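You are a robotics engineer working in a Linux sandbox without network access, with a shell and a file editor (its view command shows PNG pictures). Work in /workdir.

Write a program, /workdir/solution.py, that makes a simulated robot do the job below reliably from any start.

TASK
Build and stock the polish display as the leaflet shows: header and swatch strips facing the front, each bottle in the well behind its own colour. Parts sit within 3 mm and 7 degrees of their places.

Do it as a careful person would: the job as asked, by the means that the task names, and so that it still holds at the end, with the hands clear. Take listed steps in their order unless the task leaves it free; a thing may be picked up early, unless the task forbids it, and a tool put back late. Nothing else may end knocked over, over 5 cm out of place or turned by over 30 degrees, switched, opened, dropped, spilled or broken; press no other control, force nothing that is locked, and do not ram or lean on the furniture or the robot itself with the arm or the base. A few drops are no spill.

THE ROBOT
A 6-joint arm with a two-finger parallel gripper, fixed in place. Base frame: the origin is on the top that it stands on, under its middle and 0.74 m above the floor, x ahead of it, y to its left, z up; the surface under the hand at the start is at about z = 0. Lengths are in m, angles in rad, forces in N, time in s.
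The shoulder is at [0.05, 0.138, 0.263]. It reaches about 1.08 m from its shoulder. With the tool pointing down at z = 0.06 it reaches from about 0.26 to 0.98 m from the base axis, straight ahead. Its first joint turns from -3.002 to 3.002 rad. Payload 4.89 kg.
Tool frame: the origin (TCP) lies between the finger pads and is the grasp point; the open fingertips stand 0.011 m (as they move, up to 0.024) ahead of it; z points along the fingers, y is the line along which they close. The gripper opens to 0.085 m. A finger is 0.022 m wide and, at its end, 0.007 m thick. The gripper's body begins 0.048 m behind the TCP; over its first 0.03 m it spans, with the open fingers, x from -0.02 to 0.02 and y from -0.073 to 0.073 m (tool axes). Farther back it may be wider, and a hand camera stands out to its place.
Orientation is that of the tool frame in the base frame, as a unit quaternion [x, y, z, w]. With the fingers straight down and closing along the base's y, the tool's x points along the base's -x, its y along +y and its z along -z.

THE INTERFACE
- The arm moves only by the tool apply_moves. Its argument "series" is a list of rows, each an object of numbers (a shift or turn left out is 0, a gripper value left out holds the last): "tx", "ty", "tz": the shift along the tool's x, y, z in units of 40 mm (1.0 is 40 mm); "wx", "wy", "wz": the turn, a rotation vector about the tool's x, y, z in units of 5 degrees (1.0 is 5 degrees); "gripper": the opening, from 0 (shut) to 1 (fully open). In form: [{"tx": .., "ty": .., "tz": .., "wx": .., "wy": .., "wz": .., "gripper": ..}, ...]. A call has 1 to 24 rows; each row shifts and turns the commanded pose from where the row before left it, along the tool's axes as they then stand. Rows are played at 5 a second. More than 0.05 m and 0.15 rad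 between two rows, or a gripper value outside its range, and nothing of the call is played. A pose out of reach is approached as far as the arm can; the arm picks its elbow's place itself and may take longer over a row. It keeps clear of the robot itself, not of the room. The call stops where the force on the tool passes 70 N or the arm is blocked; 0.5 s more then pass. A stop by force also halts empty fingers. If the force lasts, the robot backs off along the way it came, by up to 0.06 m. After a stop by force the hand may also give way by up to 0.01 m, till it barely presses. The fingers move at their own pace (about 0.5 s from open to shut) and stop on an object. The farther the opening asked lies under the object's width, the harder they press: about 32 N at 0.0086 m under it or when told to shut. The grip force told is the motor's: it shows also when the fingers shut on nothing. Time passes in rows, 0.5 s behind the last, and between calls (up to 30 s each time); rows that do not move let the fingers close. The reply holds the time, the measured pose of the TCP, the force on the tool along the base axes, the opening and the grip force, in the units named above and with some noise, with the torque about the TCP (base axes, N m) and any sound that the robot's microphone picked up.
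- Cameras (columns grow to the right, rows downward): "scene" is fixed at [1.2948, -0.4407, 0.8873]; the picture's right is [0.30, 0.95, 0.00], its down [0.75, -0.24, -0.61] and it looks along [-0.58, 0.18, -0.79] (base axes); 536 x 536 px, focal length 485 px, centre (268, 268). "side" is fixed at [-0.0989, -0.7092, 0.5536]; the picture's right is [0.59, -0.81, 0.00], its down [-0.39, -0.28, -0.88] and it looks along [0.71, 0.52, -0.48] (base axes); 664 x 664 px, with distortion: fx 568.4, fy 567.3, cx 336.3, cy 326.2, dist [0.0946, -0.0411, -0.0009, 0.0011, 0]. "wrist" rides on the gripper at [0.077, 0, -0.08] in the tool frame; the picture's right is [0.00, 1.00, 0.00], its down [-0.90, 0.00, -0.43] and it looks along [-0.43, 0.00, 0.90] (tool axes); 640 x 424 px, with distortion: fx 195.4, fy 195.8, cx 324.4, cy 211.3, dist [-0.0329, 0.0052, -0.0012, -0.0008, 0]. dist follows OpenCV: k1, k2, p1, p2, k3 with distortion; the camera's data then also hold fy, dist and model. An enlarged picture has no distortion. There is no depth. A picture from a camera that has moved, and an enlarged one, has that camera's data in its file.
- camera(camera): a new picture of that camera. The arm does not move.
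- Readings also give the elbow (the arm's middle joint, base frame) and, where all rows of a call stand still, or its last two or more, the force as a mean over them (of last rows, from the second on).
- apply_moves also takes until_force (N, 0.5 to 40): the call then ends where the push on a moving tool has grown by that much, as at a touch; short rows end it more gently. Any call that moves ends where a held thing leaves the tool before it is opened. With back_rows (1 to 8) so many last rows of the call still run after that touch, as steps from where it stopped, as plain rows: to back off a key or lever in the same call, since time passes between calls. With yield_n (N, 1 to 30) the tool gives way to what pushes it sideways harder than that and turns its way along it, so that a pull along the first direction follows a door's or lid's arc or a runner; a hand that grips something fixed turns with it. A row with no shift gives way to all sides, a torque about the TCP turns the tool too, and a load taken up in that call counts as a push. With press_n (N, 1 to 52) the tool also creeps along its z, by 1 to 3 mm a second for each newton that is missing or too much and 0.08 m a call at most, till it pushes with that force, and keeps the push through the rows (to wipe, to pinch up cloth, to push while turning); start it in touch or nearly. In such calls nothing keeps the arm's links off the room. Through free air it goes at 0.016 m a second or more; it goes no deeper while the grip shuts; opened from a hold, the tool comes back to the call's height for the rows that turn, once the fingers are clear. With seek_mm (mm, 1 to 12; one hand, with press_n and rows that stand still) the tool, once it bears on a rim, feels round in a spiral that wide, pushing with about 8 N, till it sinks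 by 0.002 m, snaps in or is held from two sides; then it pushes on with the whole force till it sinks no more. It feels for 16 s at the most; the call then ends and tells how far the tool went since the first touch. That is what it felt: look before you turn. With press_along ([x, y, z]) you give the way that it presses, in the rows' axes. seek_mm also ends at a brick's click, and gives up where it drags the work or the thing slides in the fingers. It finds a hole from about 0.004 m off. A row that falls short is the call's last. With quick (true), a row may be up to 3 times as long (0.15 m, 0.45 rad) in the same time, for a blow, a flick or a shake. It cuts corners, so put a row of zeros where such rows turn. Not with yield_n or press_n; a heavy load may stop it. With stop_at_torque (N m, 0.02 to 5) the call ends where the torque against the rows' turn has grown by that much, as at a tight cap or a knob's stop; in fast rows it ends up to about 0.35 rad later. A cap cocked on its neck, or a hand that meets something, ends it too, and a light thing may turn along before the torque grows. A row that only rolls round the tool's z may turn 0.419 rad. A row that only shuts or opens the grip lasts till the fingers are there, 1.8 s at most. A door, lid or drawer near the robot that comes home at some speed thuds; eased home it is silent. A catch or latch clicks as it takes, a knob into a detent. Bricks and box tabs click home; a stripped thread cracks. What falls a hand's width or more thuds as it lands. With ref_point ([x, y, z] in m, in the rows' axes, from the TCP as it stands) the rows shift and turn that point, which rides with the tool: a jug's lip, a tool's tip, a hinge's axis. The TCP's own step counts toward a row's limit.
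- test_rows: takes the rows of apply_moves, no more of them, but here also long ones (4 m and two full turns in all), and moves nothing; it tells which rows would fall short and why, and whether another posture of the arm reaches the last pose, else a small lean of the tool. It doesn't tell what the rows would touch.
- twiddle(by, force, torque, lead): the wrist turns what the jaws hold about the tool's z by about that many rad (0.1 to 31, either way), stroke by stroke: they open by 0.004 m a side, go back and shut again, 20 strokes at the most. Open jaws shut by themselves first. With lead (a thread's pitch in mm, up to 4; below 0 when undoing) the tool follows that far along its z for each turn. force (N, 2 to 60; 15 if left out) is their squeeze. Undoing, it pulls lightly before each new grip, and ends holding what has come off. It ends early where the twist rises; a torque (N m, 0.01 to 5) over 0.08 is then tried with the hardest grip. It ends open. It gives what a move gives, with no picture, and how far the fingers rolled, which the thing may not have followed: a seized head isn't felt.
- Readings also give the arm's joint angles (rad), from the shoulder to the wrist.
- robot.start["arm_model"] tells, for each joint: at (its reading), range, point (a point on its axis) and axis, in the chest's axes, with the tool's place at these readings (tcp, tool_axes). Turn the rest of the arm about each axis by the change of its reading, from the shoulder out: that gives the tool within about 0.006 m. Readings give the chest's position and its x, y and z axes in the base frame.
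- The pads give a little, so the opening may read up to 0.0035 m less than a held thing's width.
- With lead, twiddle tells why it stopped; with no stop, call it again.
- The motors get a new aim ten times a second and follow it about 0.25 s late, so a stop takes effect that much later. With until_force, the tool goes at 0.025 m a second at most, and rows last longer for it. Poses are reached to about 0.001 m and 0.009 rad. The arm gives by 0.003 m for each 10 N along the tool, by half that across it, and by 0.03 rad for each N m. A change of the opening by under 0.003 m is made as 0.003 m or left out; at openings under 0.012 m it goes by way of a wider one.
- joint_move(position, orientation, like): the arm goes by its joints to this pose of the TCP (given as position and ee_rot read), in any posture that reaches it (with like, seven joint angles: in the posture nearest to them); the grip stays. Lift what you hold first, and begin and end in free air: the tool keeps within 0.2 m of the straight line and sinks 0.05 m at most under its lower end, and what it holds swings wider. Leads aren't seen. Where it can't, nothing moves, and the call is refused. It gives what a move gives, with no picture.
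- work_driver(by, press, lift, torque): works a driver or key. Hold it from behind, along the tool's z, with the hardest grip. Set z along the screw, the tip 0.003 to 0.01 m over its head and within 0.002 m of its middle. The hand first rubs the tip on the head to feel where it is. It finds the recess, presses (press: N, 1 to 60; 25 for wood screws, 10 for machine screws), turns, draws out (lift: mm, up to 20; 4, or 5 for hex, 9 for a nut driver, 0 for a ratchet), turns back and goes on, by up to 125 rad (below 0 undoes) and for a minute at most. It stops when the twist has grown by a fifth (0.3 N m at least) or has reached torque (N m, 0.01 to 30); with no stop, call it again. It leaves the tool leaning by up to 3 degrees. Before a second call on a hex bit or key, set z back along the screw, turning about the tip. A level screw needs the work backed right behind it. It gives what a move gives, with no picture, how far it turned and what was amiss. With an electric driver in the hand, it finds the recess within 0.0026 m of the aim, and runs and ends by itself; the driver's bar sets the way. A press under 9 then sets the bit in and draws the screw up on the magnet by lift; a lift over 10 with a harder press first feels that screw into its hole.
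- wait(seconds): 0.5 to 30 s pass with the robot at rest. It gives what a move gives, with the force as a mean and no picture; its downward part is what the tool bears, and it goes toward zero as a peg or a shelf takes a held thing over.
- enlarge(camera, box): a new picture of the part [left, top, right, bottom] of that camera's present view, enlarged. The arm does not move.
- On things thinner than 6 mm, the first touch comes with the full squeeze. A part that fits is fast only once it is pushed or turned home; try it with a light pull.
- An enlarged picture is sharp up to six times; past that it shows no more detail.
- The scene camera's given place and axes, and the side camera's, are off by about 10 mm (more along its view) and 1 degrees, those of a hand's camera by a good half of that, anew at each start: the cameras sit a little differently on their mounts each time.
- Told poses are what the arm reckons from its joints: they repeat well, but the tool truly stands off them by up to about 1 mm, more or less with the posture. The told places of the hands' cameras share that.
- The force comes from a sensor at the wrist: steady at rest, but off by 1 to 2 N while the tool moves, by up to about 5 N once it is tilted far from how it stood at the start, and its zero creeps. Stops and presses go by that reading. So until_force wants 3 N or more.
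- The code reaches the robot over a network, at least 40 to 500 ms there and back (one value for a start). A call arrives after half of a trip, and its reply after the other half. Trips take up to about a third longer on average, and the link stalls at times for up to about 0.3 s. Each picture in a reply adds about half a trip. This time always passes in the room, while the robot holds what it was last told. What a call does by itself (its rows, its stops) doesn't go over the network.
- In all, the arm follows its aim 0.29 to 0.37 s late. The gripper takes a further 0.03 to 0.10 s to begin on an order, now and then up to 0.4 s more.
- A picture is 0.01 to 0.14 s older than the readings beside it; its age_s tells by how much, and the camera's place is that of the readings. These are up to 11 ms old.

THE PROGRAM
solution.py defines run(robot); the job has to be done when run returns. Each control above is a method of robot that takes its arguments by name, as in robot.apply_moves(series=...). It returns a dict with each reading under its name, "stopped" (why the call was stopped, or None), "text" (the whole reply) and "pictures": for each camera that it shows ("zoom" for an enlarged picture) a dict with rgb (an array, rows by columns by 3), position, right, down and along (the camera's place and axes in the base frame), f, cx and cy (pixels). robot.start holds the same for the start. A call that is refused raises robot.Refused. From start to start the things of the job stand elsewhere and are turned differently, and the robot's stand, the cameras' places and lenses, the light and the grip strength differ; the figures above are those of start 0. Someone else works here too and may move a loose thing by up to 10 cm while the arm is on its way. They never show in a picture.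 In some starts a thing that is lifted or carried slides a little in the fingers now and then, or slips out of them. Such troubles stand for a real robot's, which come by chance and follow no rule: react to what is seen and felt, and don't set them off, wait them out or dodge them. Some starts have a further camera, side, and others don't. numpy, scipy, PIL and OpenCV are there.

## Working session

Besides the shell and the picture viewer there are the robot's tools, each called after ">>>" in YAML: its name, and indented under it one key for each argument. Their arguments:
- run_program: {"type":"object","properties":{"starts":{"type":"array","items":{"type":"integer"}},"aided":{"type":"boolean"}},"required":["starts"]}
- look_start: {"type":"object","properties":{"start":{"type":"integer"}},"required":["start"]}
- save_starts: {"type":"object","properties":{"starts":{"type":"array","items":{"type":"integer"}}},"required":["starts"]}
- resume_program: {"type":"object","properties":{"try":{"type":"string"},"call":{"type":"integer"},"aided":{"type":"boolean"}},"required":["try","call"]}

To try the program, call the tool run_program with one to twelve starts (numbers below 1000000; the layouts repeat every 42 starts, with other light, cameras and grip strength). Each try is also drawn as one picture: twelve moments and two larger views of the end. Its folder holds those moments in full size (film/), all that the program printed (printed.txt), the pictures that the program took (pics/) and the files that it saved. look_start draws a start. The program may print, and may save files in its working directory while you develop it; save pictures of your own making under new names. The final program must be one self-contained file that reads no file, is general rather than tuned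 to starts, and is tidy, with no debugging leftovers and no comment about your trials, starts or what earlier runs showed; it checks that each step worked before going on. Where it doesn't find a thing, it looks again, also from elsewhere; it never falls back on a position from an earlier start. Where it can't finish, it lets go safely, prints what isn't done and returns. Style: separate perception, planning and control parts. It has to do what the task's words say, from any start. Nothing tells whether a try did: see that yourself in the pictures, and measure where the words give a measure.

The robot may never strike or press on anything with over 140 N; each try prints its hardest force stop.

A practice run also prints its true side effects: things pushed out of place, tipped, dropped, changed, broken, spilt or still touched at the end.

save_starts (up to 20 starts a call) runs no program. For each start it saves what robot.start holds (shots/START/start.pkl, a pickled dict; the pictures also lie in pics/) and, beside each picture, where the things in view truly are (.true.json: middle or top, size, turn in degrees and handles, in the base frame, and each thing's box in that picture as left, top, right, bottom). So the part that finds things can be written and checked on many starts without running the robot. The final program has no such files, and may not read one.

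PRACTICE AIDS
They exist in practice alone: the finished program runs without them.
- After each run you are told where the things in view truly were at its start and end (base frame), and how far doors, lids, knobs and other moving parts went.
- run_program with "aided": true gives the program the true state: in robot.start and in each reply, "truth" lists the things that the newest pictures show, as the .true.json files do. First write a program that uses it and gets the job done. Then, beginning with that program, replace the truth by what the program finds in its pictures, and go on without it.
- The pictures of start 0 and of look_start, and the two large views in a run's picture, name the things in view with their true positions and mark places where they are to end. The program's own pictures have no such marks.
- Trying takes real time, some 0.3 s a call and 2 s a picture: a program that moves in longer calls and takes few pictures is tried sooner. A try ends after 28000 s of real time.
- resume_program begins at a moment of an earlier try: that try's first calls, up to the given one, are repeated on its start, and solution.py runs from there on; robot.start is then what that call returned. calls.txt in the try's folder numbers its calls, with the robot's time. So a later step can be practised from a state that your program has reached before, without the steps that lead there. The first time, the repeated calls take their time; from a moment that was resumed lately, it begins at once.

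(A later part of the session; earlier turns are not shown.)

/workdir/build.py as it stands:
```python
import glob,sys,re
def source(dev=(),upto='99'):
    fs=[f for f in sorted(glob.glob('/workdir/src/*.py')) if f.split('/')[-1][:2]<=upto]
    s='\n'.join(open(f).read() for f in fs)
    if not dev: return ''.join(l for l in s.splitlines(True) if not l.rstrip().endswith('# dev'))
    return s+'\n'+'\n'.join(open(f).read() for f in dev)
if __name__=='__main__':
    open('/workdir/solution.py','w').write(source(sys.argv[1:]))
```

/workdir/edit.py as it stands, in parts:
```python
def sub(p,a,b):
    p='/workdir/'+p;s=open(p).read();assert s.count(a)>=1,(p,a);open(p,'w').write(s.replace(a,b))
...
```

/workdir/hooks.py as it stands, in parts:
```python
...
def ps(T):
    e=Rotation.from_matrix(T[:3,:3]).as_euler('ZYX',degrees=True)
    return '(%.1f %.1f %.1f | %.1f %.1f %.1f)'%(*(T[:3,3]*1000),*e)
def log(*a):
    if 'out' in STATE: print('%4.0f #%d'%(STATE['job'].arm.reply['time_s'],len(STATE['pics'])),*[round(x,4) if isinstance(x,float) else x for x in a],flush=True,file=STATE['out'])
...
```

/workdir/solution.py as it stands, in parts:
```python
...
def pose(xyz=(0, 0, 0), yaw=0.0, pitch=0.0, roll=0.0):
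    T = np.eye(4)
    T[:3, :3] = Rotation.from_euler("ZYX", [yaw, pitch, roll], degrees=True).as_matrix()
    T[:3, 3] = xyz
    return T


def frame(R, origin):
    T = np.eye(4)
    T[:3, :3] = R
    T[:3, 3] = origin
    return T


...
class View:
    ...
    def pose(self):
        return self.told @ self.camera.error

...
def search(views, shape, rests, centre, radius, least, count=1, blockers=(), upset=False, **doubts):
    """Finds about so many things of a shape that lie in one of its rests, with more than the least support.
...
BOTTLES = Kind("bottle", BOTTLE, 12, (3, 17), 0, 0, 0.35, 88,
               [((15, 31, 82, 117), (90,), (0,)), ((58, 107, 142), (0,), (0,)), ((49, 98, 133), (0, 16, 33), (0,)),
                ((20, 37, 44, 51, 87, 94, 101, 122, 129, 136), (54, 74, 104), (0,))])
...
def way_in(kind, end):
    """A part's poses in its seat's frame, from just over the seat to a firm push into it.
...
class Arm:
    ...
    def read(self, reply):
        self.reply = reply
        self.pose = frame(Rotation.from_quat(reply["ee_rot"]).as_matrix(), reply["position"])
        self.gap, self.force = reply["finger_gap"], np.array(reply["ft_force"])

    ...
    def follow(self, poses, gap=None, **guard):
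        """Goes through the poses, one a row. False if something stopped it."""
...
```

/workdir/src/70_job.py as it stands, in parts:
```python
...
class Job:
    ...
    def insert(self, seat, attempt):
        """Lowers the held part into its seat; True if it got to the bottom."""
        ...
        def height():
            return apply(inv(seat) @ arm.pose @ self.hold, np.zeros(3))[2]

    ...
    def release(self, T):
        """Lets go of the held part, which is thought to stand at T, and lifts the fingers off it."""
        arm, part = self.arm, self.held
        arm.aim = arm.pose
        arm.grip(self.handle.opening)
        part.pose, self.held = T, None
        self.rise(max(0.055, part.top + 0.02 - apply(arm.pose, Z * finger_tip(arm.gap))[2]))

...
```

```bash
cd /workdir && cat > /tmp/down.py <<'EOF'
import glob,re,sys,numpy as np
R={}
for f in sorted(sum([glob.glob('/workdir/runs/%s_*/log.txt'%r) for r in sys.argv[1:]],[])):
    name=None
    for l in open(f):
        m=re.search(r'pick (.*?) \(',l)
        if m: name=m.group(1)
        m=re.search(r'  down \((\S+) (\S+) (\S+) \|',l)
        if m and name:
            k='bottle '+name.split()[-2] if 'bottle' in name else name.split()[-1]
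            R.setdefault(k,[]).append((float(m.group(3)),f.split('/')[-2]))
for k,v in R.items():
    z=np.array([a for a,_ in v]);lo=z[z<4]
    print(k,len(z),'mean %.1f sd %.1f'%(lo.mean(),lo.std()),'over1.2:',[(a,b[4:]) for a,b in v if a>1.2][:25])
EOF
python /tmp/down.py 024 027 028 032; python build.py hooks.py; grep -c "# dev" solution.py
```

```text
side 52 mean -0.2 sd 0.7 over1.2: [(2.8, 'start20'), (3.0, 'start20')]
tier 51 mean -0.0 sd 0.3 over1.2: [(6.3, 'start29')]
strip 82 mean -0.2 sd 0.8 over1.2: [(2.6, 'start33'), (3.5, 'start33'), (11.5, 'start33'), (12.1, 'start33')]
bottle bottom 89 mean -0.7 sd 0.4 over1.2: [(7.7, 'start1'), (7.7, 'start13'), (6.7, 'start14'), (6.5, 'start14'), (7.5, 'start17'), (6.2, 'start20'), (6.4, 'start4'), (6.9, 'start1'), (6.9, 'start1'), (6.4, 'start1'), (9.5, 'start13'), (6.3, 'start13'), (7.7, 'start13'), (6.1, 'start14'), (5.0, 'start14'), (6.5, 'start17'), (6.4, 'start20'), (7.3, 'start29'), (7.5, 'start4'), (6.7, 'start1'), (8.0, 'start13'), (7.0, 'start13'), (6.4, 'start20'), (7.6, 'start29'), (7.1, 'start29')]
bottle middle 86 mean -0.4 sd 0.3 over1.2: [(9.3, 'start14')]
bottle top 93 mean -0.4 sd 0.5 over1.2: [(2.5, 'start17'), (2.0, 'start29')]
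header 14 mean -0.2 sd 0.3 over1.2: []
28
```

>>> run_program:
  starts: [4223,4226]
  aided: true

```text
start 4223: the program ran to its end; ended at 937 s after 727 calls; force stops 0; side effects: none; picture: runs/035_start4223/film.png
truly, at the start (base frame, m): display base middle [0.606, -0.179, 0.01], turned -1.0 degrees; stepped side middle [0.868, -0.2, 0.061], turned -2.0 degrees; display tier middle [0.911, -0.405, 0.023], turned -2.0 degrees; stepped side middle [0.966, -0.256, 0.061], turned -2.0 degrees; display tier middle [0.914, -0.322, 0.023], turned -2.0 degrees; header panel middle [0.92, -0.149, 0.065], turned -2.0 degrees; red lacquer bottle middle [0.214, -0.178, 0.042], turned 7.0 degrees; pink lacquer bottle middle [0.375, -0.143, 0.042], turned 115.0 degrees; orange lacquer bottle middle [0.316, -0.384, 0.042], turned 7.0 degrees; yellow lacquer bottle middle [0.23, -0.322, 0.042], turned 7.0 degrees; cream swatch strip middle [0.589, -0.349, 0.017], turned 5.0 degrees; purple lacquer bottle middle [0.393, -0.375, 0.042], turned 7.0 degrees; blue lacquer bottle middle [0.308, -0.313, 0.042], turned 7.0 degrees; teal lacquer bottle middle [0.222, -0.25, 0.042], turned 7.0 degrees; green lacquer bottle middle [0.299, -0.241, 0.042], turned 7.0 degrees; silver swatch strip middle [0.594, -0.417, 0.017], turned 5.0 degrees
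truly, at the end (base frame, m): display base middle [0.606, -0.179, 0.01], turned -1.0 degrees; stepped side middle [0.495, -0.15, 0.063], turned 89.0 degrees; display tier middle [0.608, -0.134, 0.097], turned -1.0 degrees; stepped side middle [0.719, -0.152, 0.063], turned 89.0 degrees; display tier middle [0.607, -0.19, 0.062], turned -1.0 degrees; header panel middle [0.608, -0.093, 0.149], turned -1.0 degrees; red lacquer bottle middle [0.533, -0.238, 0.048], turned -25.0 degrees; pink lacquer bottle middle [0.581, -0.238, 0.048], turned 70.0 degrees; orange lacquer bottle middle [0.629, -0.239, 0.048], turned -8.0 degrees; yellow lacquer bottle middle [0.678, -0.239, 0.048], turned -9.0 degrees; cream swatch strip middle [0.605, -0.264, 0.025], turned -1.0 degrees; purple lacquer bottle middle [0.535, -0.183, 0.097], turned -24.0 degrees; blue lacquer bottle middle [0.584, -0.182, 0.097], turned 172.0 degrees; teal lacquer bottle middle [0.631, -0.184, 0.097], turned -9.0 degrees; green lacquer bottle middle [0.68, -0.183, 0.097], turned 156.0 degrees; silver swatch strip middle [0.607, -0.209, 0.074], turned -1.0 degrees
The display is built and stocked.

start 4226: the program ran to its end; ended at 1130 s after 772 calls; force stops 0; side effects: none; picture: runs/035_start4226/film.png
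truly, at the start (base frame, m): display base middle [0.611, -0.262, 0.01], turned -5.0 degrees; stepped side middle [0.888, -0.267, 0.061], turned 0.0 degrees; display tier middle [0.939, -0.47, 0.023], turned 0.0 degrees; stepped side middle [0.988, -0.319, 0.061], turned 0.0 degrees; display tier middle [0.938, -0.387, 0.023], turned 0.0 degrees; header panel middle [0.937, -0.214, 0.065], turned 0.0 degrees; red lacquer bottle middle [0.179, -0.241, 0.042], turned 14.0 degrees; pink lacquer bottle middle [0.33, -0.202, 0.042], turned 14.0 degrees; orange lacquer bottle middle [0.308, -0.431, 0.042], turned 14.0 degrees; yellow lacquer bottle middle [0.214, -0.38, 0.042], turned 14.0 degrees; cream swatch strip middle [0.59, -0.409, 0.017], turned 0.0 degrees; purple lacquer bottle middle [0.383, -0.412, 0.042], turned 14.0 degrees; blue lacquer bottle middle [0.29, -0.361, 0.042], turned 14.0 degrees; teal lacquer bottle middle [0.197, -0.31, 0.042], turned 14.0 degrees; green lacquer bottle middle [0.272, -0.291, 0.042], turned 14.0 degrees; silver swatch strip middle [0.59, -0.477, 0.017], turned 0.0 degrees
truly, at the end (base frame, m): display base middle [0.612, -0.262, 0.01], turned -5.0 degrees; stepped side middle [0.502, -0.225, 0.063], turned 85.0 degrees; display tier middle [0.616, -0.216, 0.097], turned -5.0 degrees; stepped side middle [0.726, -0.244, 0.063], turned 85.0 degrees; display tier middle [0.612, -0.272, 0.062], turned -5.0 degrees; header panel middle [0.62, -0.18, 0.149], turned -5.0 degrees; red lacquer bottle middle [0.536, -0.315, 0.048], turned 10.0 degrees; pink lacquer bottle middle [0.583, -0.319, 0.048], turned -20.0 degrees; orange lacquer bottle middle [0.631, -0.324, 0.048], turned -5.0 degrees; yellow lacquer bottle middle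 [0.679, -0.326, 0.048], turned -170.0 degrees; cream swatch strip middle [0.605, -0.347, 0.025], turned -5.0 degrees; purple lacquer bottle middle [0.541, -0.259, 0.097], turned -21.0 degrees; blue lacquer bottle middle [0.588, -0.262, 0.097], turned -5.0 degrees; teal lacquer bottle middle [0.637, -0.267, 0.097], turned 10.0 degrees; green lacquer bottle middle [0.684, -0.271, 0.097], turned -5.0 degrees; silver swatch strip middle [0.61, -0.291, 0.074], turned -5.0 degrees
bottle 4 of the middle row: it is not in the fingers
The display is built and stocked.
```

```bash
cd /workdir && cp /tmp/final_v1.py solution.py; grep -n "cam \|SURVEY" runs/035_start4223/log.txt; grep "pick \|down\|stir\|seated\|truth" runs/035_start4223/log.txt | cut -c1-170 | awk '/pick/{print; next} /down|stir|seated/{print}' | tail -70; grep -B6 -A8 "LOST" runs/035_start4226/log.txt | cut -c1-200
```

```text
1: 100 #28 SURVEY base (606.1 -179.2 -0.3 | -0.7 0.0 -0.1) 0.46 leaflet ('(-79.3 132.3 5.1 | -0.3 -0.3 -30.2)', 0.44) ['scene', 'side']
2: 100 #28   cam scene [-0.8  -3.02 -3.98  0.6   0.52 -0.19]
3: 100 #28   cam wrist [-2.94 10.01  3.43 -0.08  0.43  0.22]
4: 100 #28   cam side [  3.47   2.12 -13.45   0.42  -0.08   0.39]
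 100 #28 pick left side (868.7 -199.9 3.7 | -2.3 -0.3 0.2) grasp (1.8 0.0 95.6 | 0.0 -5.0 180.0) 0.0
 144 #36   down (0.1 -0.7 -0.8 | 0.3 0.0 0.0) [-1.5  2.  10.8] [-0.03, 0.17, -0.04] 
 149 #40   seated (0.1 -0.6 -0.4 | 0.4 -0.3 -0.1) 0.6 [-0.05  0.72  0.5 ]
 149 #40 pick right side (965.9 -257.4 4.0 | -2.2 -0.1 -0.2) grasp (-0.3 0.0 96.3 | 0.0 -10.0 180.0) 0.0
 184 #48   down (0.0 -0.7 0.1 | 0.2 -0.1 -0.1) [-2.1  2.2  8.3] [-0.19, 0.11, 0.02] 
 189 #52   seated (-0.3 -0.1 -0.0 | 0.3 -0.2 -0.1) 0.6 [0.25 0.49 0.4 ]
 189 #52 pick middle tier (913.7 -322.4 16.6 | -2.1 -0.1 -0.0) grasp (-1.8 0.0 23.1 | 0.0 -5.0 180.0) 0.0
 223 #60   down (0.8 -0.1 -0.2 | -0.0 -0.1 0.2) [-2.5  2.4  6.9] [-0.06, -0.05, -0.02] 
 228 #64   seated (0.8 -0.3 -0.5 | -0.0 -0.1 -0.0) 0.66 [-0.23  1.    0.12]
 228 #64 pick top tier (910.7 -405.3 16.6 | -2.1 -0.0 0.0) grasp (-3.6 0.0 23.8 | 0.0 -10.0 180.0) 0.0
 261 #72   down (0.5 -0.4 0.2 | -0.0 -0.1 0.0) [-2.5  2.5  6.6] [-0.07, 0.0, -0.07] 
 266 #76   seated (0.8 -0.3 -0.2 | 0.0 -0.1 0.1) 0.64 [0.02 0.89 0.13]
 266 #76 pick bottom strip (589.4 -349.7 3.8 | 4.6 -0.1 0.2) grasp (-4.3 0.1 39.3 | 0.0 -10.0 179.8) 0.0
 297 #84   down (0.1 -0.0 -0.2 | -0.2 -0.2 0.0) [-2.7  1.9  9.6] [0.0, 0.04, -0.02] 
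 301 #88   seated (0.3 -0.4 -0.3 | -0.0 -0.1 -0.7) 0.75 [-0.05  0.47  0.68]
 301 #88 pick middle strip (595.3 -416.3 3.6 | 4.6 -0.1 2.7) grasp (-4.3 1.9 39.2 | 0.5 -10.0 177.2) 0.0
 332 #96   down (0.6 -0.4 0.3 | 0.1 -0.1 0.1) [-1.3  2.7  8.7] [-0.11, 0.04, -0.04] 
 337 #100   seated (1.6 -0.6 -0.2 | -0.1 -0.1 -0.2) 0.7 [0.03 1.73 0.23]
 337 #100 pick top strip (591.9 -384.4 3.7 | 4.6 0.0 -1.7) grasp (-4.3 -1.1 39.3 | -0.3 -10.0 -178.3) 0.0
 366 #108   down (0.9 -0.2 0.3 | 0.1 -0.0 -0.1) [-2.3  3.   9.1] [-0.23, -0.35, -0.04] 
 371 #112   seated (1.7 -0.5 0.1 | -0.1 -0.1 -0.2) 0.73 [0.24 1.74 0.27]
 380 #114 pick bottle 1 of the bottom row (213.4 -178.3 3.0 | 0.3 0.2 0.2) grasp (3.2 -5.5 74.7 | 120.0 -15.0 180.0) 90.0
 412 #122   down (-0.6 0.2 -0.8 | -0.3 0.1 0.1) [-0.9  1.4  5.8] [0.09, 0.1, 0.0] 
 417 #126   seated (0.2 1.0 -0.4 | 90.0 -1.6 0.0) 0.56 [-0.07  0.5   1.59]
 417 #126 pick bottle 2 of the bottom row (374.7 -143.1 3.1 | 0.1 -0.0 0.1) grasp (3.0 -3.0 74.2 | 135.0 -10.0 180.0) 90.0
 448 #134   down (-0.5 0.5 -0.7 | 0.3 0.4 0.3) [-1.4  0.5  5.6] [0.0, 0.03, -0.01] 
 452 #138   seated (0.4 -0.1 -0.7 | 90.0 -0.5 -0.4) 0.59 [-0.46  0.8   0.63]
 452 #138 pick bottle 3 of the bottom row (315.6 -384.9 3.5 | -0.3 -0.1 -0.1) grasp (1.1 -4.1 74.2 | 105.0 -10.0 180.0) 90.0
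 484 #146   down (-0.3 -0.1 -0.4 | 0.1 -0.0 -0.2) [-1.1  2.1  7.5] [-0.02, 0.12, 0.03] 
 488 #150   seated (0.2 -0.1 -0.5 | 90.0 -0.5 -0.3) 0.58 [-0.34  0.69  0.56]
 488 #150 pick bottle 4 of the bottom row (229.8 -321.8 3.2 | -0.6 0.1 0.0) grasp (1.1 -4.1 74.2 | 105.0 -10.0 180.0) 90.0
 521 #158   down (-0.3 0.1 -0.7 | 0.0 -0.2 0.2) [-2.7  1.7  7.5] [-0.03, -0.03, -0.01] 
 526 #162   seated (0.9 -0.2 -0.4 | 90.0 -0.3 -0.3) 0.6 [-0.26  0.92  0.44]
 526 #162 pick bottle 1 of the middle row (393.4 -375.9 3.3 | -0.1 -0.0 -0.1) grasp (2.1 -3.7 74.2 | 120.0 -10.0 180.0) 90.0
 556 #170   down (-0.2 -0.1 3.0 | -0.2 0.1 -0.2) [-0.8  0.7  0.3] [-0.11, -0.09, -0.01] stopped in row 8: 
 560 #170   stir (-0.3 -0.0 2.7 | -0.2 0.1 -0.1) [-0.6  1.  -0.1] [-0.06, -0.09, -0.01]
 564 #170   stir (-0.3 -0.0 2.6 | -0.2 0.1 -0.3) [-0.2  1.4  0.3] [-0.05, -0.03, -0.01]
 579 #174   down (-0.6 0.3 -0.4 | -0.3 0.0 0.0) [-1.3  1.7  6.8] [0.05, 0.04, 0.02] 
 584 #178   seated (0.9 -0.7 -1.0 | 90.0 -0.7 -0.1) 0.58 [-0.78  1.69  0.69]
 584 #178 pick bottle 2 of the middle row (307.3 -313.2 3.5 | -0.7 -0.0 -0.1) grasp (1.1 -4.1 74.2 | 105.0 -10.0 180.0) -90.0
 619 #186   down (-0.0 0.5 -0.1 | 0.3 -0.2 0.1) [0.3 0.8 9.9] [-0.21, 0.26, -0.05] 
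 624 #190   seated (0.7 0.3 -0.6 | -90.0 0.8 -0.8) 0.61 [-0.22  1.37  1.1 ]
 624 #190 pick bottle 3 of the middle row (221.6 -250.0 3.0 | -0.2 0.2 0.1) grasp (1.1 -4.1 74.2 | 105.0 -10.0 180.0) 90.0
 662 #198   down (-0.5 -0.0 -0.3 | -0.2 -0.0 0.1) [-1.   1.9  8.8] [0.08, 0.18, -0.01] 
 667 #202   seated (1.1 -3.5 -0.5 | 90.2 1.7 -0.1) 0.61 [-0.09  2.64  1.66]
 667 #202 pick bottle 4 of the middle row (299.4 -241.2 3.2 | 0.2 -0.1 0.1) grasp (2.1 -3.7 74.2 | 120.0 -10.0 180.0) -90.0
 702 #210   down (0.2 0.5 0.1 | 0.2 -0.1 0.1) [-0.3  2.1  7.1] [-0.21, 0.2, -0.01] 
 707 #214   seated (2.0 -2.5 -0.2 | -89.9 -1.9 -0.0) 0.61 [0.28 2.38 1.88]
 707 #214 pick bottle 1 of the top row (238.0 -393.2 3.1 | -0.7 0.2 0.0) grasp (-0.0 -4.3 74.2 | 90.0 -10.0 180.0) -90.0
 746 #222   down (0.3 0.1 -0.1 | 0.1 -0.3 0.1) [-0.8  2.   7.9] [-0.12, 0.07, 0.0] 
 751 #226   seated (0.9 -2.0 -0.6 | -89.9 -1.7 0.2) 0.64 [-0.11  1.32  1.7 ]
 751 #226 pick bottle 2 of the top row (291.2 -169.6 2.9 | 0.0 -0.0 0.1) grasp (2.1 -3.7 74.2 | 120.0 -10.0 180.0) -90.0
 792 #234   down (-0.0 0.6 -0.1 | 0.2 -0.2 0.2) [-0.7  1.6  8.3] [-0.09, 0.02, 0.01] 
 796 #238   seated (1.1 -0.7 -0.6 | -89.9 -0.6 0.0) 0.66 [-0.43  1.22  0.59]
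 796 #238 pick bottle 3 of the top row (385.2 -304.1 3.4 | -0.0 -0.1 -0.0) grasp (2.1 -3.7 74.2 | 120.0 -10.0 180.0) -90.0
 837 #246   down (0.2 0.8 -0.2 | 0.0 -0.1 -0.1) [-0.4  1.8  9.5] [-0.09, 0.18, -0.02] 
 842 #250   seated (2.1 -0.9 -0.5 | -89.9 -0.4 0.4) 0.64 [-0.29  2.    0.59]
 842 #250 pick bottle 4 of the top row (377.3 -232.2 3.4 | 0.4 -0.2 0.1) grasp (2.1 -3.7 74.2 | 120.0 -10.0 180.0) -90.0
 882 #258   down (-0.6 0.5 0.1 | -0.1 0.1 -0.1) [-1.2  2.8  9.6] [-0.28, 0.16, 0.0] 
 888 #262   seated (0.8 1.2 -0.3 | -89.8 0.2 -0.6) 0.6 [-0.07  1.68  0.62]
 888 #262 pick header (920.1 -149.5 3.8 | -2.2 -0.0 -0.1) grasp (-10.5 0.0 125.1 | 0.0 -25.0 180.0) 0.0
 927 #270   down (0.6 -0.7 -0.4 | -0.2 -0.3 -0.3) [-1.   2.5  7.5] [-0.28, 0.21, -0.14] 
 932 #274   seated (1.3 -0.8 -0.3 | 0.0 -0.3 -2.7) 0.57 [0.42 2.32 2.7 ]
 788 #222   play tier (0.4 0.1 -1.0 | 0.1 -0.1 0.1) 0.53
 799 #222   down (0.3 -0.3 -0.5 | 0.2 -0.2 -0.1) [-1.   0.5  7.4] [0.15, 0.1, 0.03] 
 804 #224   display (0.0 0.3 -0.0 | -0.0 0.0 -0.0) 0.53
 804 #226   seated (1.3 0.6 -1.6 | 90.1 -0.4 -0.2) 0.63 [-1.43  1.96  0.49]
 804 #226     truth teal [-0.3  -0.05  0.87] yaw -75.4 tilt 0
 804 #226 pick bottle 4 of the middle row (271.9 -291.4 3.2 | 0.9 0.0 0.1) grasp (1.1 -4.1 74.2 | 105.0 -10.0 180.0) 90.0
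 824 #229   LOST at (271.9 -291.0 33.3 | 105.7 -0.1 0.2) 0.0 stopped in row 4: the held thing left the tool; the commanded pose is now the measured one
 827 #229 SETBACK bottle 4 of the middle row it is not in the fingers (273.1 -294.8 157.1 | 105.6 -9.9 -179.8) 0.0319
 837 #233   below (0.7 -0.9 0.1 | -0.0 0.4 0.0) True 0.64
 837 #233   seated (-408.0 -53.3 -57.3 | 110.6 0.3 -0.1) 0.64 [-57.25 415.51   0.28]
 837 #233     truth green [ 0.14 -0.57  0.93] yaw -89.8 tilt 0
 837 #233 pick bottle 4 of the middle row (272.5 -290.5 3.1 | 105.8 0.3 0.0) grasp (-4.3 0.0 74.2 | 0.0 -10.0 180.0) 90.0
 856 #239   in hand 3 (0.4 0.2 -0.2 | -0.0 -0.4 -0.1) 0.56
 856 #239     truth green [-0.06 -0.44  0.93] yaw -89.9 tilt 0
 865 #241   display (-0.5 -0.1 -0.0 | 0.0 0.0 -0.0) 0.54
```

```bash
cd /workdir && awk '$1>=526 && $1<=584' runs/035_start4223/log.txt | cut -c1-200; awk '$1>=624 && $1<=707' runs/035_start4223/log.txt | cut -c1-200; grep -h "down.*stopped" runs/02[478]_*/log.txt runs/03*/log.txt | cut -c1-150 | head -60
```

```text
 526 #160   display (0.0 -0.1 -0.1 | -0.0 -0.0 0.0) 0.53
 526 #162   seated (0.9 -0.2 -0.4 | 90.0 -0.3 -0.3) 0.6 [-0.26  0.92  0.44]
 526 #162     truth yellow [ 0.23 -0.07  0.66] yaw -98.3 tilt 0
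 526 #162 pick bottle 1 of the middle row (393.4 -375.9 3.3 | -0.1 -0.0 -0.1) grasp (2.1 -3.7 74.2 | 120.0 -10.0 180.0) 90.0
 531 #163   confirm bottle (-0.6 0.6 0.0 | -0.0 0.0 0.0) 0.52
 540 #166   in hand 3 (-0.9 -0.2 2.8 | -0.0 1.9 -0.0) 0.55
 540 #166     truth purple [-0.6  -0.04 -1.59] yaw -114.0 tilt 0
 546 #168   display (0.2 -0.5 0.1 | 0.1 -0.0 0.0) 0.51
 546 #170   in hand 3 (-0.1 0.1 0.4 | -0.0 0.2 -0.1) 0.56
 546 #170     truth purple [-0.89 -0.26 -2.2 ] yaw -113.1 tilt 2
 546 #170   play tier (1.0 -0.6 -0.5 | -0.0 -0.1 -0.0) 0.5
 556 #170   down (-0.2 -0.1 3.0 | -0.2 0.1 -0.2) [-0.8  0.7  0.3] [-0.11, -0.09, -0.01] stopped in row 8: 
 560 #170   stir (-0.3 -0.0 2.7 | -0.2 0.1 -0.1) [-0.6  1.  -0.1] [-0.06, -0.09, -0.01]
 564 #170   stir (-0.3 -0.0 2.6 | -0.2 0.1 -0.3) [-0.2  1.4  0.3] [-0.05, -0.03, -0.01]
 570 #172   display (0.1 0.1 0.0 | 0.1 0.0 0.0) 0.55
 570 #174   in hand 3 (-0.5 0.0 -3.1 | 0.0 -0.5 0.1) 0.57
 570 #174     truth purple [0.25 0.24 0.83] yaw -113.1 tilt 0
 570 #174   play tier (1.0 -0.7 -0.5 | -0.0 -0.1 -0.1) 0.5
 579 #174   down (-0.6 0.3 -0.4 | -0.3 0.0 0.0) [-1.3  1.7  6.8] [0.05, 0.04, 0.02] 
 584 #176   display (-0.3 0.1 0.1 | -0.0 -0.0 0.0) 0.49
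 584 #178   seated (0.9 -0.7 -1.0 | 90.0 -0.7 -0.1) 0.58 [-0.78  1.69  0.69]
 584 #178     truth purple [-0.57 -0.29  0.76] yaw -113.4 tilt 0
 584 #178 pick bottle 2 of the middle row (307.3 -313.2 3.5 | -0.7 -0.0 -0.1) grasp (1.1 -4.1 74.2 | 105.0 -10.0 180.0) -90.0
 624 #188   display (0.1 0.0 -0.1 | -0.0 0.0 0.0) 0.53
 624 #190   seated (0.7 0.3 -0.6 | -90.0 0.8 -0.8) 0.61 [-0.22  1.37  1.1 ]
 624 #190     truth blue [-0.41  0.85  0.5 ] yaw -97.3 tilt 0
 624 #190 pick bottle 3 of the middle row (221.6 -250.0 3.0 | -0.2 0.2 0.1) grasp (1.1 -4.1 74.2 | 105.0 -10.0 180.0) 90.0
 636 #191   confirm bottle (-0.1 0.2 0.0 | 0.0 0.0 0.0) 0.55
 645 #194   in hand 3 (0.1 -0.1 -0.5 | 0.0 -0.3 -0.0) 0.55
 645 #194     truth teal [-0.29 -0.28  1.13] yaw -98.6 tilt 0
 653 #196   display (-0.1 0.4 0.0 | 0.0 -0.0 0.0) 0.54
 653 #198   in hand 3 (0.3 -0.2 0.8 | 0.0 0.0 -0.1) 0.59
 653 #198     truth teal [-0.21 -0.25  1.14] yaw -98.3 tilt 1
 653 #198   play tier (1.0 -0.8 -0.5 | 0.2 -0.1 -0.1) 0.43
 662 #198   down (-0.5 -0.0 -0.3 | -0.2 -0.0 0.1) [-1.   1.9  8.8] [0.08, 0.18, -0.01] 
 667 #200   display (-0.0 0.1 0.0 | -0.0 0.0 0.0) 0.51
 667 #202   seated (1.1 -3.5 -0.5 | 90.2 1.7 -0.1) 0.61 [-0.09  2.64  1.66]
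 667 #202     truth teal [ 0.7  -0.16  0.41] yaw -98.5 tilt 0
 667 #202 pick bottle 4 of the middle row (299.4 -241.2 3.2 | 0.2 -0.1 0.1) grasp (2.1 -3.7 74.2 | 120.0 -10.0 180.0) -90.0
 674 #203   confirm bottle (0.1 0.1 0.0 | -0.1 0.0 0.0) 0.49
 683 #206   in hand 3 (0.2 0.2 2.3 | 0.0 0.9 0.1) 0.56
 683 #206     truth green [-0.77 -0.35 -1.71] yaw -114.3 tilt 0
 693 #208   display (0.2 -0.3 -0.1 | -0.1 0.0 0.0) 0.52
 693 #210   in hand 3 (0.7 -0.1 -1.6 | 0.0 -0.7 0.0) 0.63
 693 #210     truth green [-0.44  0.14  0.78] yaw -113.6 tilt 1
 693 #210   play tier (0.9 -0.4 -0.5 | 0.1 -0.1 -0.2) 0.57
 702 #210   down (0.2 0.5 0.1 | 0.2 -0.1 0.1) [-0.3  2.1  7.1] [-0.21, 0.2, -0.01] 
 707 #212   display (-0.4 -0.1 -0.0 | -0.0 0.0 0.0) 0.54
 707 #214   seated (2.0 -2.5 -0.2 | -89.9 -1.9 -0.0) 0.61 [0.28 2.38 1.88]
 707 #214     truth green [-1.67  0.38  0.25] yaw -113.3 tilt 0
 707 #214 pick bottle 1 of the top row (238.0 -393.2 3.1 | -0.7 0.2 0.0) grasp (-0.0 -4.3 74.2 | 90.0 -10.0 180.0) -90.0
 162 #36   down (-0.3 -0.4 -0.3 | 0.2 -0.1 -0.0) [ 0.5 -1.   0.7] [0.09, -0.13, -0.03] stopped in row 16:
 205 #48   down (0.1 -0.6 -0.2 | -0.2 -0.1 0.2) [ 0.8 -0.7  0.9] [0.15, 0.06, 0.01] stopped in row 16:
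 584 #153   down (-0.8 0.1 7.7 | -0.1 0.4 0.2) [-0.2  0.6  0.8] [0.03, 0.01, 0.01] stopped in row 7: 
 468 #129   down (-0.3 -0.3 7.7 | 0.0 -0.0 -0.1) [-0.8  0.2  0.8] [-0.02, -0.09, 0.03] stopped in row 7: 
 181 #36   down (-0.3 -0.1 -0.6 | 0.1 -0.0 0.4) [0.5 0.9 0.9] [-0.05, 0.01, 0.01] stopped in row 16:
 321 #72   down (0.8 -0.5 0.1 | 0.1 -0.5 0.0) [1.4 0.8 1.8] [0.04, 0.1, -0.14] stopped in row 19:
 558 #129   down (-0.4 -0.6 6.7 | -0.1 0.0 -0.2) [-0.3 -0.2  1.3] [-0.08, 0.07, -0.01] stopped in row 7: 
 650 #153   down (-0.5 -0.7 6.5 | -0.1 -0.1 -0.2) [-0.3  0.8  1.1] [-0.07, 0.0, 0.01] stopped in row 8: 
 145 #35   down (0.0 0.3 -0.3 | 0.2 -0.1 0.3) [-0.3 -0.4  3.6] [0.0, 0.04, 0.04] stopped in row 16:
 182 #47   down (0.9 0.1 -0.1 | 0.3 -0.2 0.1) [ 0.  -0.5  1.1] [-0.01, -0.05, 0.01] stopped in row 16:
 508 #152   down (-0.1 -0.4 7.5 | -0.1 0.1 -0.3) [-0.8 -0.3  0.4] [0.09, -0.03, 0.01] stopped in row 7: 
 733 #224   down (-0.2 -0.2 -0.5 | -0.1 0.0 -0.1) [-0.4  0.7  1.1] [-0.22, -0.03, -0.01] stopped in row 8: 
 851 #260   down (-0.7 0.3 2.5 | -0.1 0.1 0.4) [-0.6 -1.   0.8] [0.09, -0.01, -0.02] stopped in row 8: 
 200 #39   down (-0.1 -0.5 -0.8 | 0.2 0.1 -0.1) [0.2 0.4 1.5] [-0.15, 0.09, 0.0] stopped in row 16:
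 658 #156   down (-0.6 0.3 6.2 | -0.1 -0.1 0.2) [0.1 1.9 0.9] [-0.16, 0.11, 0.01] stopped in row 8: 
 309 #84   down (0.3 0.4 -0.3 | -0.0 -0.4 0.1) [ 0.3 -0.3  0.2] [-0.05, -0.01, -0.05] stopped in row 14:
 864 #149   down (0.1 -0.5 2.6 | -0.3 -0.4 0.2) [-1.3 -0.1  2.6] [0.01, -0.34, 0.01] stopped in row 14:
1169 #188   down (-1.2 0.1 3.5 | -0.0 0.0 0.1) [-0.6 -0.8  2. ] [0.05, -0.06, 0.05] stopped in row 14:
1857 #297   down (-1.2 0.3 11.5 | -0.0 2.2 0.3) [-1.  0.  0.] [0.03, -0.11, 0.01] stopped in row 9: 
1868 #301   down (0.1 -0.9 12.1 | 0.1 -1.7 -0.1) [-0.6  0.4  0.3] [-0.03, -0.13, 0.03] stopped in row 6: 
 579 #153   down (0.4 0.1 6.4 | 0.1 -0.3 -0.0) [ 1.6 -2.5 -0.8] [0.38, 0.24, 0.0] stopped in row 8: 
 209 #48   down (-0.3 -1.1 -0.1 | -0.2 -0.2 -0.1) [0.6 0.7 1.5] [-0.01, 0.1, 0.06] stopped in row 16:
 768 #184   down (-1.1 0.4 6.9 | 0.1 -0.2 0.2) [-0.9  0.7  0.7] [0.01, -0.05, -0.01] stopped in row 7: 
 811 #196   down (-0.8 -0.3 6.9 | 0.1 0.1 -0.0) [-0.8  0.   0.1] [0.1, -0.1, 0.04] stopped in row 8: 
 856 #208   down (-1.1 -0.1 6.4 | -0.0 0.0 -0.1) [-0.8  0.2  0.7] [0.07, -0.03, 0.0] stopped in row 8: 
1039 #246   down (0.0 0.4 -0.3 | -0.1 -0.0 0.0) [ 0.5 -0.2 -0.1] [0.27, 0.12, 0.15] stopped in row 8: 
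1120 #266   down (-0.3 0.1 -0.3 | -0.2 -0.0 0.1) [-0.4  0.5  1.1] [-0.03, -0.08, 0.01] stopped in row 8: 
 583 #162   down (-0.6 -1.5 9.5 | 0.2 -0.1 -0.3) [-0.8  0.9  0.9] [0.1, -0.24, 0.01] stopped in row 6: 
 606 #166   down (-0.7 1.5 6.3 | -0.2 0.4 0.5) [-2.5 -0.8 -2.1] [-0.05, -0.1, 0.01] stopped in row 7: 
 646 #178   down (-0.9 0.1 7.7 | -0.2 0.5 0.0) [-0.5  1.   1.2] [-0.09, -0.1, 0.03] stopped in row 7: 
 509 #122   down (-0.0 -0.6 6.1 | 0.1 -0.0 -0.3) [-0.1  0.3 -0.3] [-0.07, 0.02, -0.01] stopped in row 7: 
1240 #262   down (-1.0 -0.7 5.0 | -0.1 0.2 -0.1) [ 0.4  0.3 -0.5] [-0.01, 0.05, -0.02] stopped in row 8: 
2683 #540   down (-0.3 -0.6 -0.4 | -0.1 0.0 -0.0) [0.5 0.4 2. ] [-0.07, 0.17, 0.05] stopped in row 8: 
 144 #35   down (0.3 -0.3 -0.6 | 0.1 0.1 0.3) [-0.6 -0.1  1.7] [-0.02, 0.1, 0.04] stopped in row 16:
 218 #59   down (0.5 -0.3 -0.0 | -0.1 -0.2 0.0) [-1.  -0.1  1.1] [-0.05, -0.08, -0.01] stopped in row 19:
 255 #71   down (0.0 -0.4 0.3 | -0.1 0.1 0.0) [-0.1  0.3  0.4] [-0.04, -0.02, 0.05] stopped in row 19:
 487 #145   down (-0.5 0.4 6.5 | -0.1 -0.0 0.0) [-0.4 -0.7  0.8] [0.15, 0.04, 0.0] stopped in row 7: 
 172 #36   down (0.2 -0.3 2.8 | -0.1 0.5 -0.1) [ 0.4 -0.3  0.2] [-0.07, -0.03, -0.02] stopped in row 16:
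 188 #40   down (0.1 0.1 3.0 | 0.1 -0.4 0.2) [-0.2  0.6  1.2] [0.19, 0.01, 0.01] stopped in row 16:
 404 #86   down (0.9 -0.2 -0.4 | -0.1 -0.1 0.2) [0.2 0.8 1.2] [0.03, 0.06, -0.01] stopped in row 19:
 664 #160   down (-0.5 0.6 6.4 | 0.1 0.2 0.0) [0.4 1.3 0.9] [-0.13, 0.11, 0.02] stopped in row 8: 
1577 #356   down (-0.5 -0.1 -0.1 | -0.0 -0.4 0.0) [0.3 3.1 1.2] [-0.32, 0.01, 0.05] stopped in row 8: 
 611 #167   down (0.6 0.2 7.3 | 0.5 0.1 0.0) [ 0.  -0.5  0.2] [-0.02, 0.03, 0.0] stopped in row 7: 
2192 #560   down (-1.1 -0.0 0.2 | 0.2 0.1 0.1) [1.2 0.1 0.4] [-0.1, 0.13, 0.02] stopped in row 8: 
2358 #612   down (-1.3 0.2 -0.5 | -0.1 0.1 0.2) [2.3 0.  0.2] [-0.07, 0.25, 0.09] stopped in row 8: 
1261 #320   down (-0.6 -0.3 7.5 | -0.3 -0.2 -0.2) [ 0.3 -1.4 -0.4] [0.52, 0.09, -0.01] stopped in row 7: 
 164 #36   down (0.5 -0.5 -0.2 | 0.1 -0.2 0.0) [-0.5  0.1  1.6] [0.08, 0.06, 0.02] stopped in row 16:
 248 #60   down (0.6 -0.2 0.1 | 0.0 -0.4 -0.0) [-1.1  0.1  1.8] [0.06, -0.28, 0.04] stopped in row 19:
 565 #144   down (-0.7 -0.3 6.7 | -0.0 -0.0 0.0) [0.  0.  0.9] [0.07, 0.05, 0.0] stopped in row 8: 
 963 #219   down (-0.6 0.0 -0.4 | -0.3 0.2 -0.1) [ 0.4 -0.1 -0.2] [0.27, 0.11, 0.11] stopped in row 8: 
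 602 #165   down (0.6 0.6 8.0 | -0.1 0.2 0.1) [-1.2  0.4  0.6] [0.03, -0.15, 0.04] stopped in row 7: 
 643 #177   down (0.1 0.3 7.0 | 0.2 -0.2 -0.1) [-1.   0.5  0.8] [-0.07, -0.1, 0.04] stopped in row 8: 
 316 #72   down (0.5 -0.3 -0.0 | -0.0 -0.3 0.1) [1.4 0.8 0.5] [0.01, 0.29, -0.12] stopped in row 19:
1656 #321   down (0.8 0.8 9.3 | 0.0 -0.4 0.1) [1.2 0.2 2.1] [0.06, 0.21, -0.07] stopped in row 7: 
 171 #36   down (-0.1 -0.5 -0.7 | 0.1 0.2 -0.1) [-0.6 -0.3  0.7] [0.02, 0.03, 0.03] stopped in row 16:
 649 #156   down (0.4 0.6 6.4 | 0.0 -0.2 0.1) [0.4 2.2 0.9] [-0.22, 0.11, 0.04] stopped in row 8: 
1296 #285   down (-0.1 -0.3 0.2 | 0.4 0.3 -0.2) [0.4 2.6 1.1] [-0.28, 0.02, 0.04] stopped in row 8: 
 341 #81   down (-0.0 0.7 6.3 | -0.0 0.4 0.3) [0.4 0.3 0.4] [-0.02, 0.02, -0.02] stopped in row 18:
 393 #97   down (0.7 0.9 -0.6 | -0.2 -0.2 0.3) [ 0.8 -0.8  1.2] [-0.06, 0.12, -0.08] stopped in row 14:
 557 #142   down (0.6 -0.0 7.6 | 0.2 -0.1 -0.1) [ 1.5 -1.5  0.4] [-0.1, -0.11, 0.01] stopped in row 7: 
```

```bash
cd /workdir && cp -r src /tmp/src_v1 && cat edit.py && sed -n 318,375p src/70_job.py && sed -n '/^def leg/,/^def /p' src/50_plan.py
```

```text
def sub(p,a,b):
    p='/workdir/'+p;s=open(p).read();assert s.count(a)>=1,(p,a);open(p,'w').write(s.replace(a,b))
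def between(p,a,b,new):
    p='/workdir/'+p;s=open(p).read();i=s.index(a);j=s.index(b,i) if b else len(s);open(p,'w').write(s[:i]+new+s[j:])
        return step.seat(world.base.pose) @ turn

    def insert(self, seat, attempt):
        """Lowers the held part into its seat; True if it got to the bottom."""
        arm, kind = self.arm, self.held.kind
        end = np.copysign(1, self.hold[0, 0]) * (-1) ** attempt
        path = [seat @ T @ inv(self.hold) for T in way_in(kind, end)]

        def height():
            return apply(inv(seat) @ arm.pose @ self.hold, np.zeros(3))[2]

        self.move(leg(arm.aim, frame(path[0][:3, :3], (*path[0][:2, 3], arm.aim[2, 3]))))
        if arm.feel(path[0], 6, 0.02):
            arm.follow(path[1:], until_force=12)
            log("  down", ps(inv(seat) @ arm.pose @ self.hold), arm.force, arm.reply["ft_torque"], (arm.reply["stopped"] or "")[:18])  # dev
            for radius in (0.0012, 0.0018) * (kind is BOTTLES):
                if 0.002 < height() < 0.011:
                    arm.stir(radius)
                    arm.feel(raised(arm.aim, -height() - 0.003), 10, 0.0025)
                    log("  stir", ps(inv(seat) @ arm.pose @ self.hold), arm.force, arm.reply["ft_torque"])  # dev
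            if height() > 0.002 and attempt and kind is not BOTTLES:
                arm.seek()
                log("  seek", ps(inv(seat) @ arm.pose @ self.hold), arm.force, arm.reply["ft_torque"])  # dev
        self.check_grip()
        return height() < 0.002

    def release(self, T):
        """Lets go of the held part, which is thought to stand at T, and lifts the fingers off it."""
        arm, part = self.arm, self.held
        arm.aim = arm.pose
        arm.grip(self.handle.opening)
        part.pose, self.held = T, None
        self.rise(max(0.055, part.top + 0.02 - apply(arm.pose, Z * finger_tip(arm.gap))[2]))

    def check_seated(self, step, turn):
        part, world, eyes = step.part, self.world, self.eyes
        views = eyes.look(world.base.extent()) + eyes.look(part.extent())
        world.track_display(views)
        part.pose = step.seat(world.base.pose) @ turn
        if not (world.track_released(part, views[-1:] + eyes.look_fixed(part.extent(0.02)), part.kind.play)
                and world.sits(part, step.place)):
            raise Lost("it needs a closer look")

    def put(self, step, turn):
        for attempt in range(5):
            seat = self.line_up(step, turn)
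            if self.insert(seat, attempt):
                return self.release(seat)
            self.rise(max(0.01, raised(seat @ inv(self.hold), self.held.kind.hover)[2, 3] - self.arm.aim[2, 3]))
        raise Setback("it does not go in")

    def put_back(self, origin):
        """Sets the held part down at a place that it was taken from."""
        with suppress(Setback):
            self.travel(raised(origin @ inv(self.hold), 0.04))
            if lean_of(origin) < 30:
                self.insert(origin, 1)
        if self.held:
def leg(A, B, step=0.045, turn_step=0.135):
    """Poses from A to B, eased at both ends; the wrist turns the way that its range allows."""
    change = np.degrees(posture(B)[0] - posture(A)[0])
    turn = wrap(heading_of(B) - heading_of(A))
    if abs(change[5]) > 90:
        turn += 360 * round((change[0] - change[5] - turn) / 360)
    rest = rotvec((pose(yaw=turn) @ A)[:3, :3].T @ B[:3, :3])
    length = max(apart(A, B)[0] / step, (np.radians(abs(turn)) + np.linalg.norm(rest)) / turn_step)
    k = np.arange(int(np.ceil(length)) + 2)
    pace = np.minimum(3, np.minimum(k + 1, len(k) - k))
    return [frame((pose(yaw=s * turn) @ A @ twist([0, 0, 0, *(s * rest)]))[:3, :3],
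                  A[:3, 3] + s * (B - A)[:3, 3]) for s in np.cumsum(pace) / pace.sum()]


def clearance(T, points, solids):
```

```bash
cd /workdir && PYTHONPATH=/workdir python - <<'EOF'
from edit import *
f='src/70_job.py'
sub(f,'''        path = [seat @ T @ inv(self.hold) for T in way_in(kind, end)]

''','''        path = [seat @ T @ inv(self.hold) for T in way_in(kind, end)]
        bottom = 0.004 if kind is BOTTLES else 0.002

''')
sub(f,"if 0.002 < height() < 0.011:","if bottom < height() < 0.012:")
sub(f,"if height() > 0.002 and attempt and kind is not BOTTLES:","if height() > bottom and attempt and kind is not BOTTLES:")
sub(f,'''        return height() < 0.002

''','''        return height() < bottom

    def centre(self, place):
        """Eases the seated part towards its true place, since the play of the seats adds up from part to part."""
        arm = self.arm
        off = np.clip((place @ inv(self.hold) - arm.pose)[:2, 3], -0.001, 0.001)
        log("  before", ps(inv(place) @ arm.pose @ self.hold), arm.force)  # dev
        arm.follow([frame(arm.aim[:3, :3], arm.pose[:3, 3] + (*off, 0))])
        log("  centre", ps(inv(place) @ arm.pose @ self.hold), arm.force, arm.reply["stopped"])  # dev

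''')
sub(f,'''            if self.insert(seat, attempt):
                return self.release(seat)
''','''            if self.insert(seat, attempt):
                self.centre(self.world.base.pose @ step.place @ turn)
                return self.release(seat)
''')
EOF
python build.py hooks.py && python -c "import ast;ast.parse(open('/workdir/solution.py').read())" && diff /tmp/src_v1/70_job.py src/70_job.py
```

```text
324a325
>         bottom = 0.004 if kind is BOTTLES else 0.002
334c335
<                 if 0.002 < height() < 0.011:
---
>                 if bottom < height() < 0.012:
338c339
<             if height() > 0.002 and attempt and kind is not BOTTLES:
---
>             if height() > bottom and attempt and kind is not BOTTLES:
342c343,351
<         return height() < 0.002
---
>         return height() < bottom
> 
>     def centre(self, place):
>         """Eases the seated part towards its true place, since the play of the seats adds up from part to part."""
>         arm = self.arm
>         off = np.clip((place @ inv(self.hold) - arm.pose)[:2, 3], -0.001, 0.001)
>         log("  before", ps(inv(place) @ arm.pose @ self.hold), arm.force)  # dev
>         arm.follow([frame(arm.aim[:3, :3], arm.pose[:3, 3] + (*off, 0))])
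>         log("  centre", ps(inv(place) @ arm.pose @ self.hold), arm.force, arm.reply["stopped"])  # dev
364a374
>                 self.centre(self.world.base.pose @ step.place @ turn)
```

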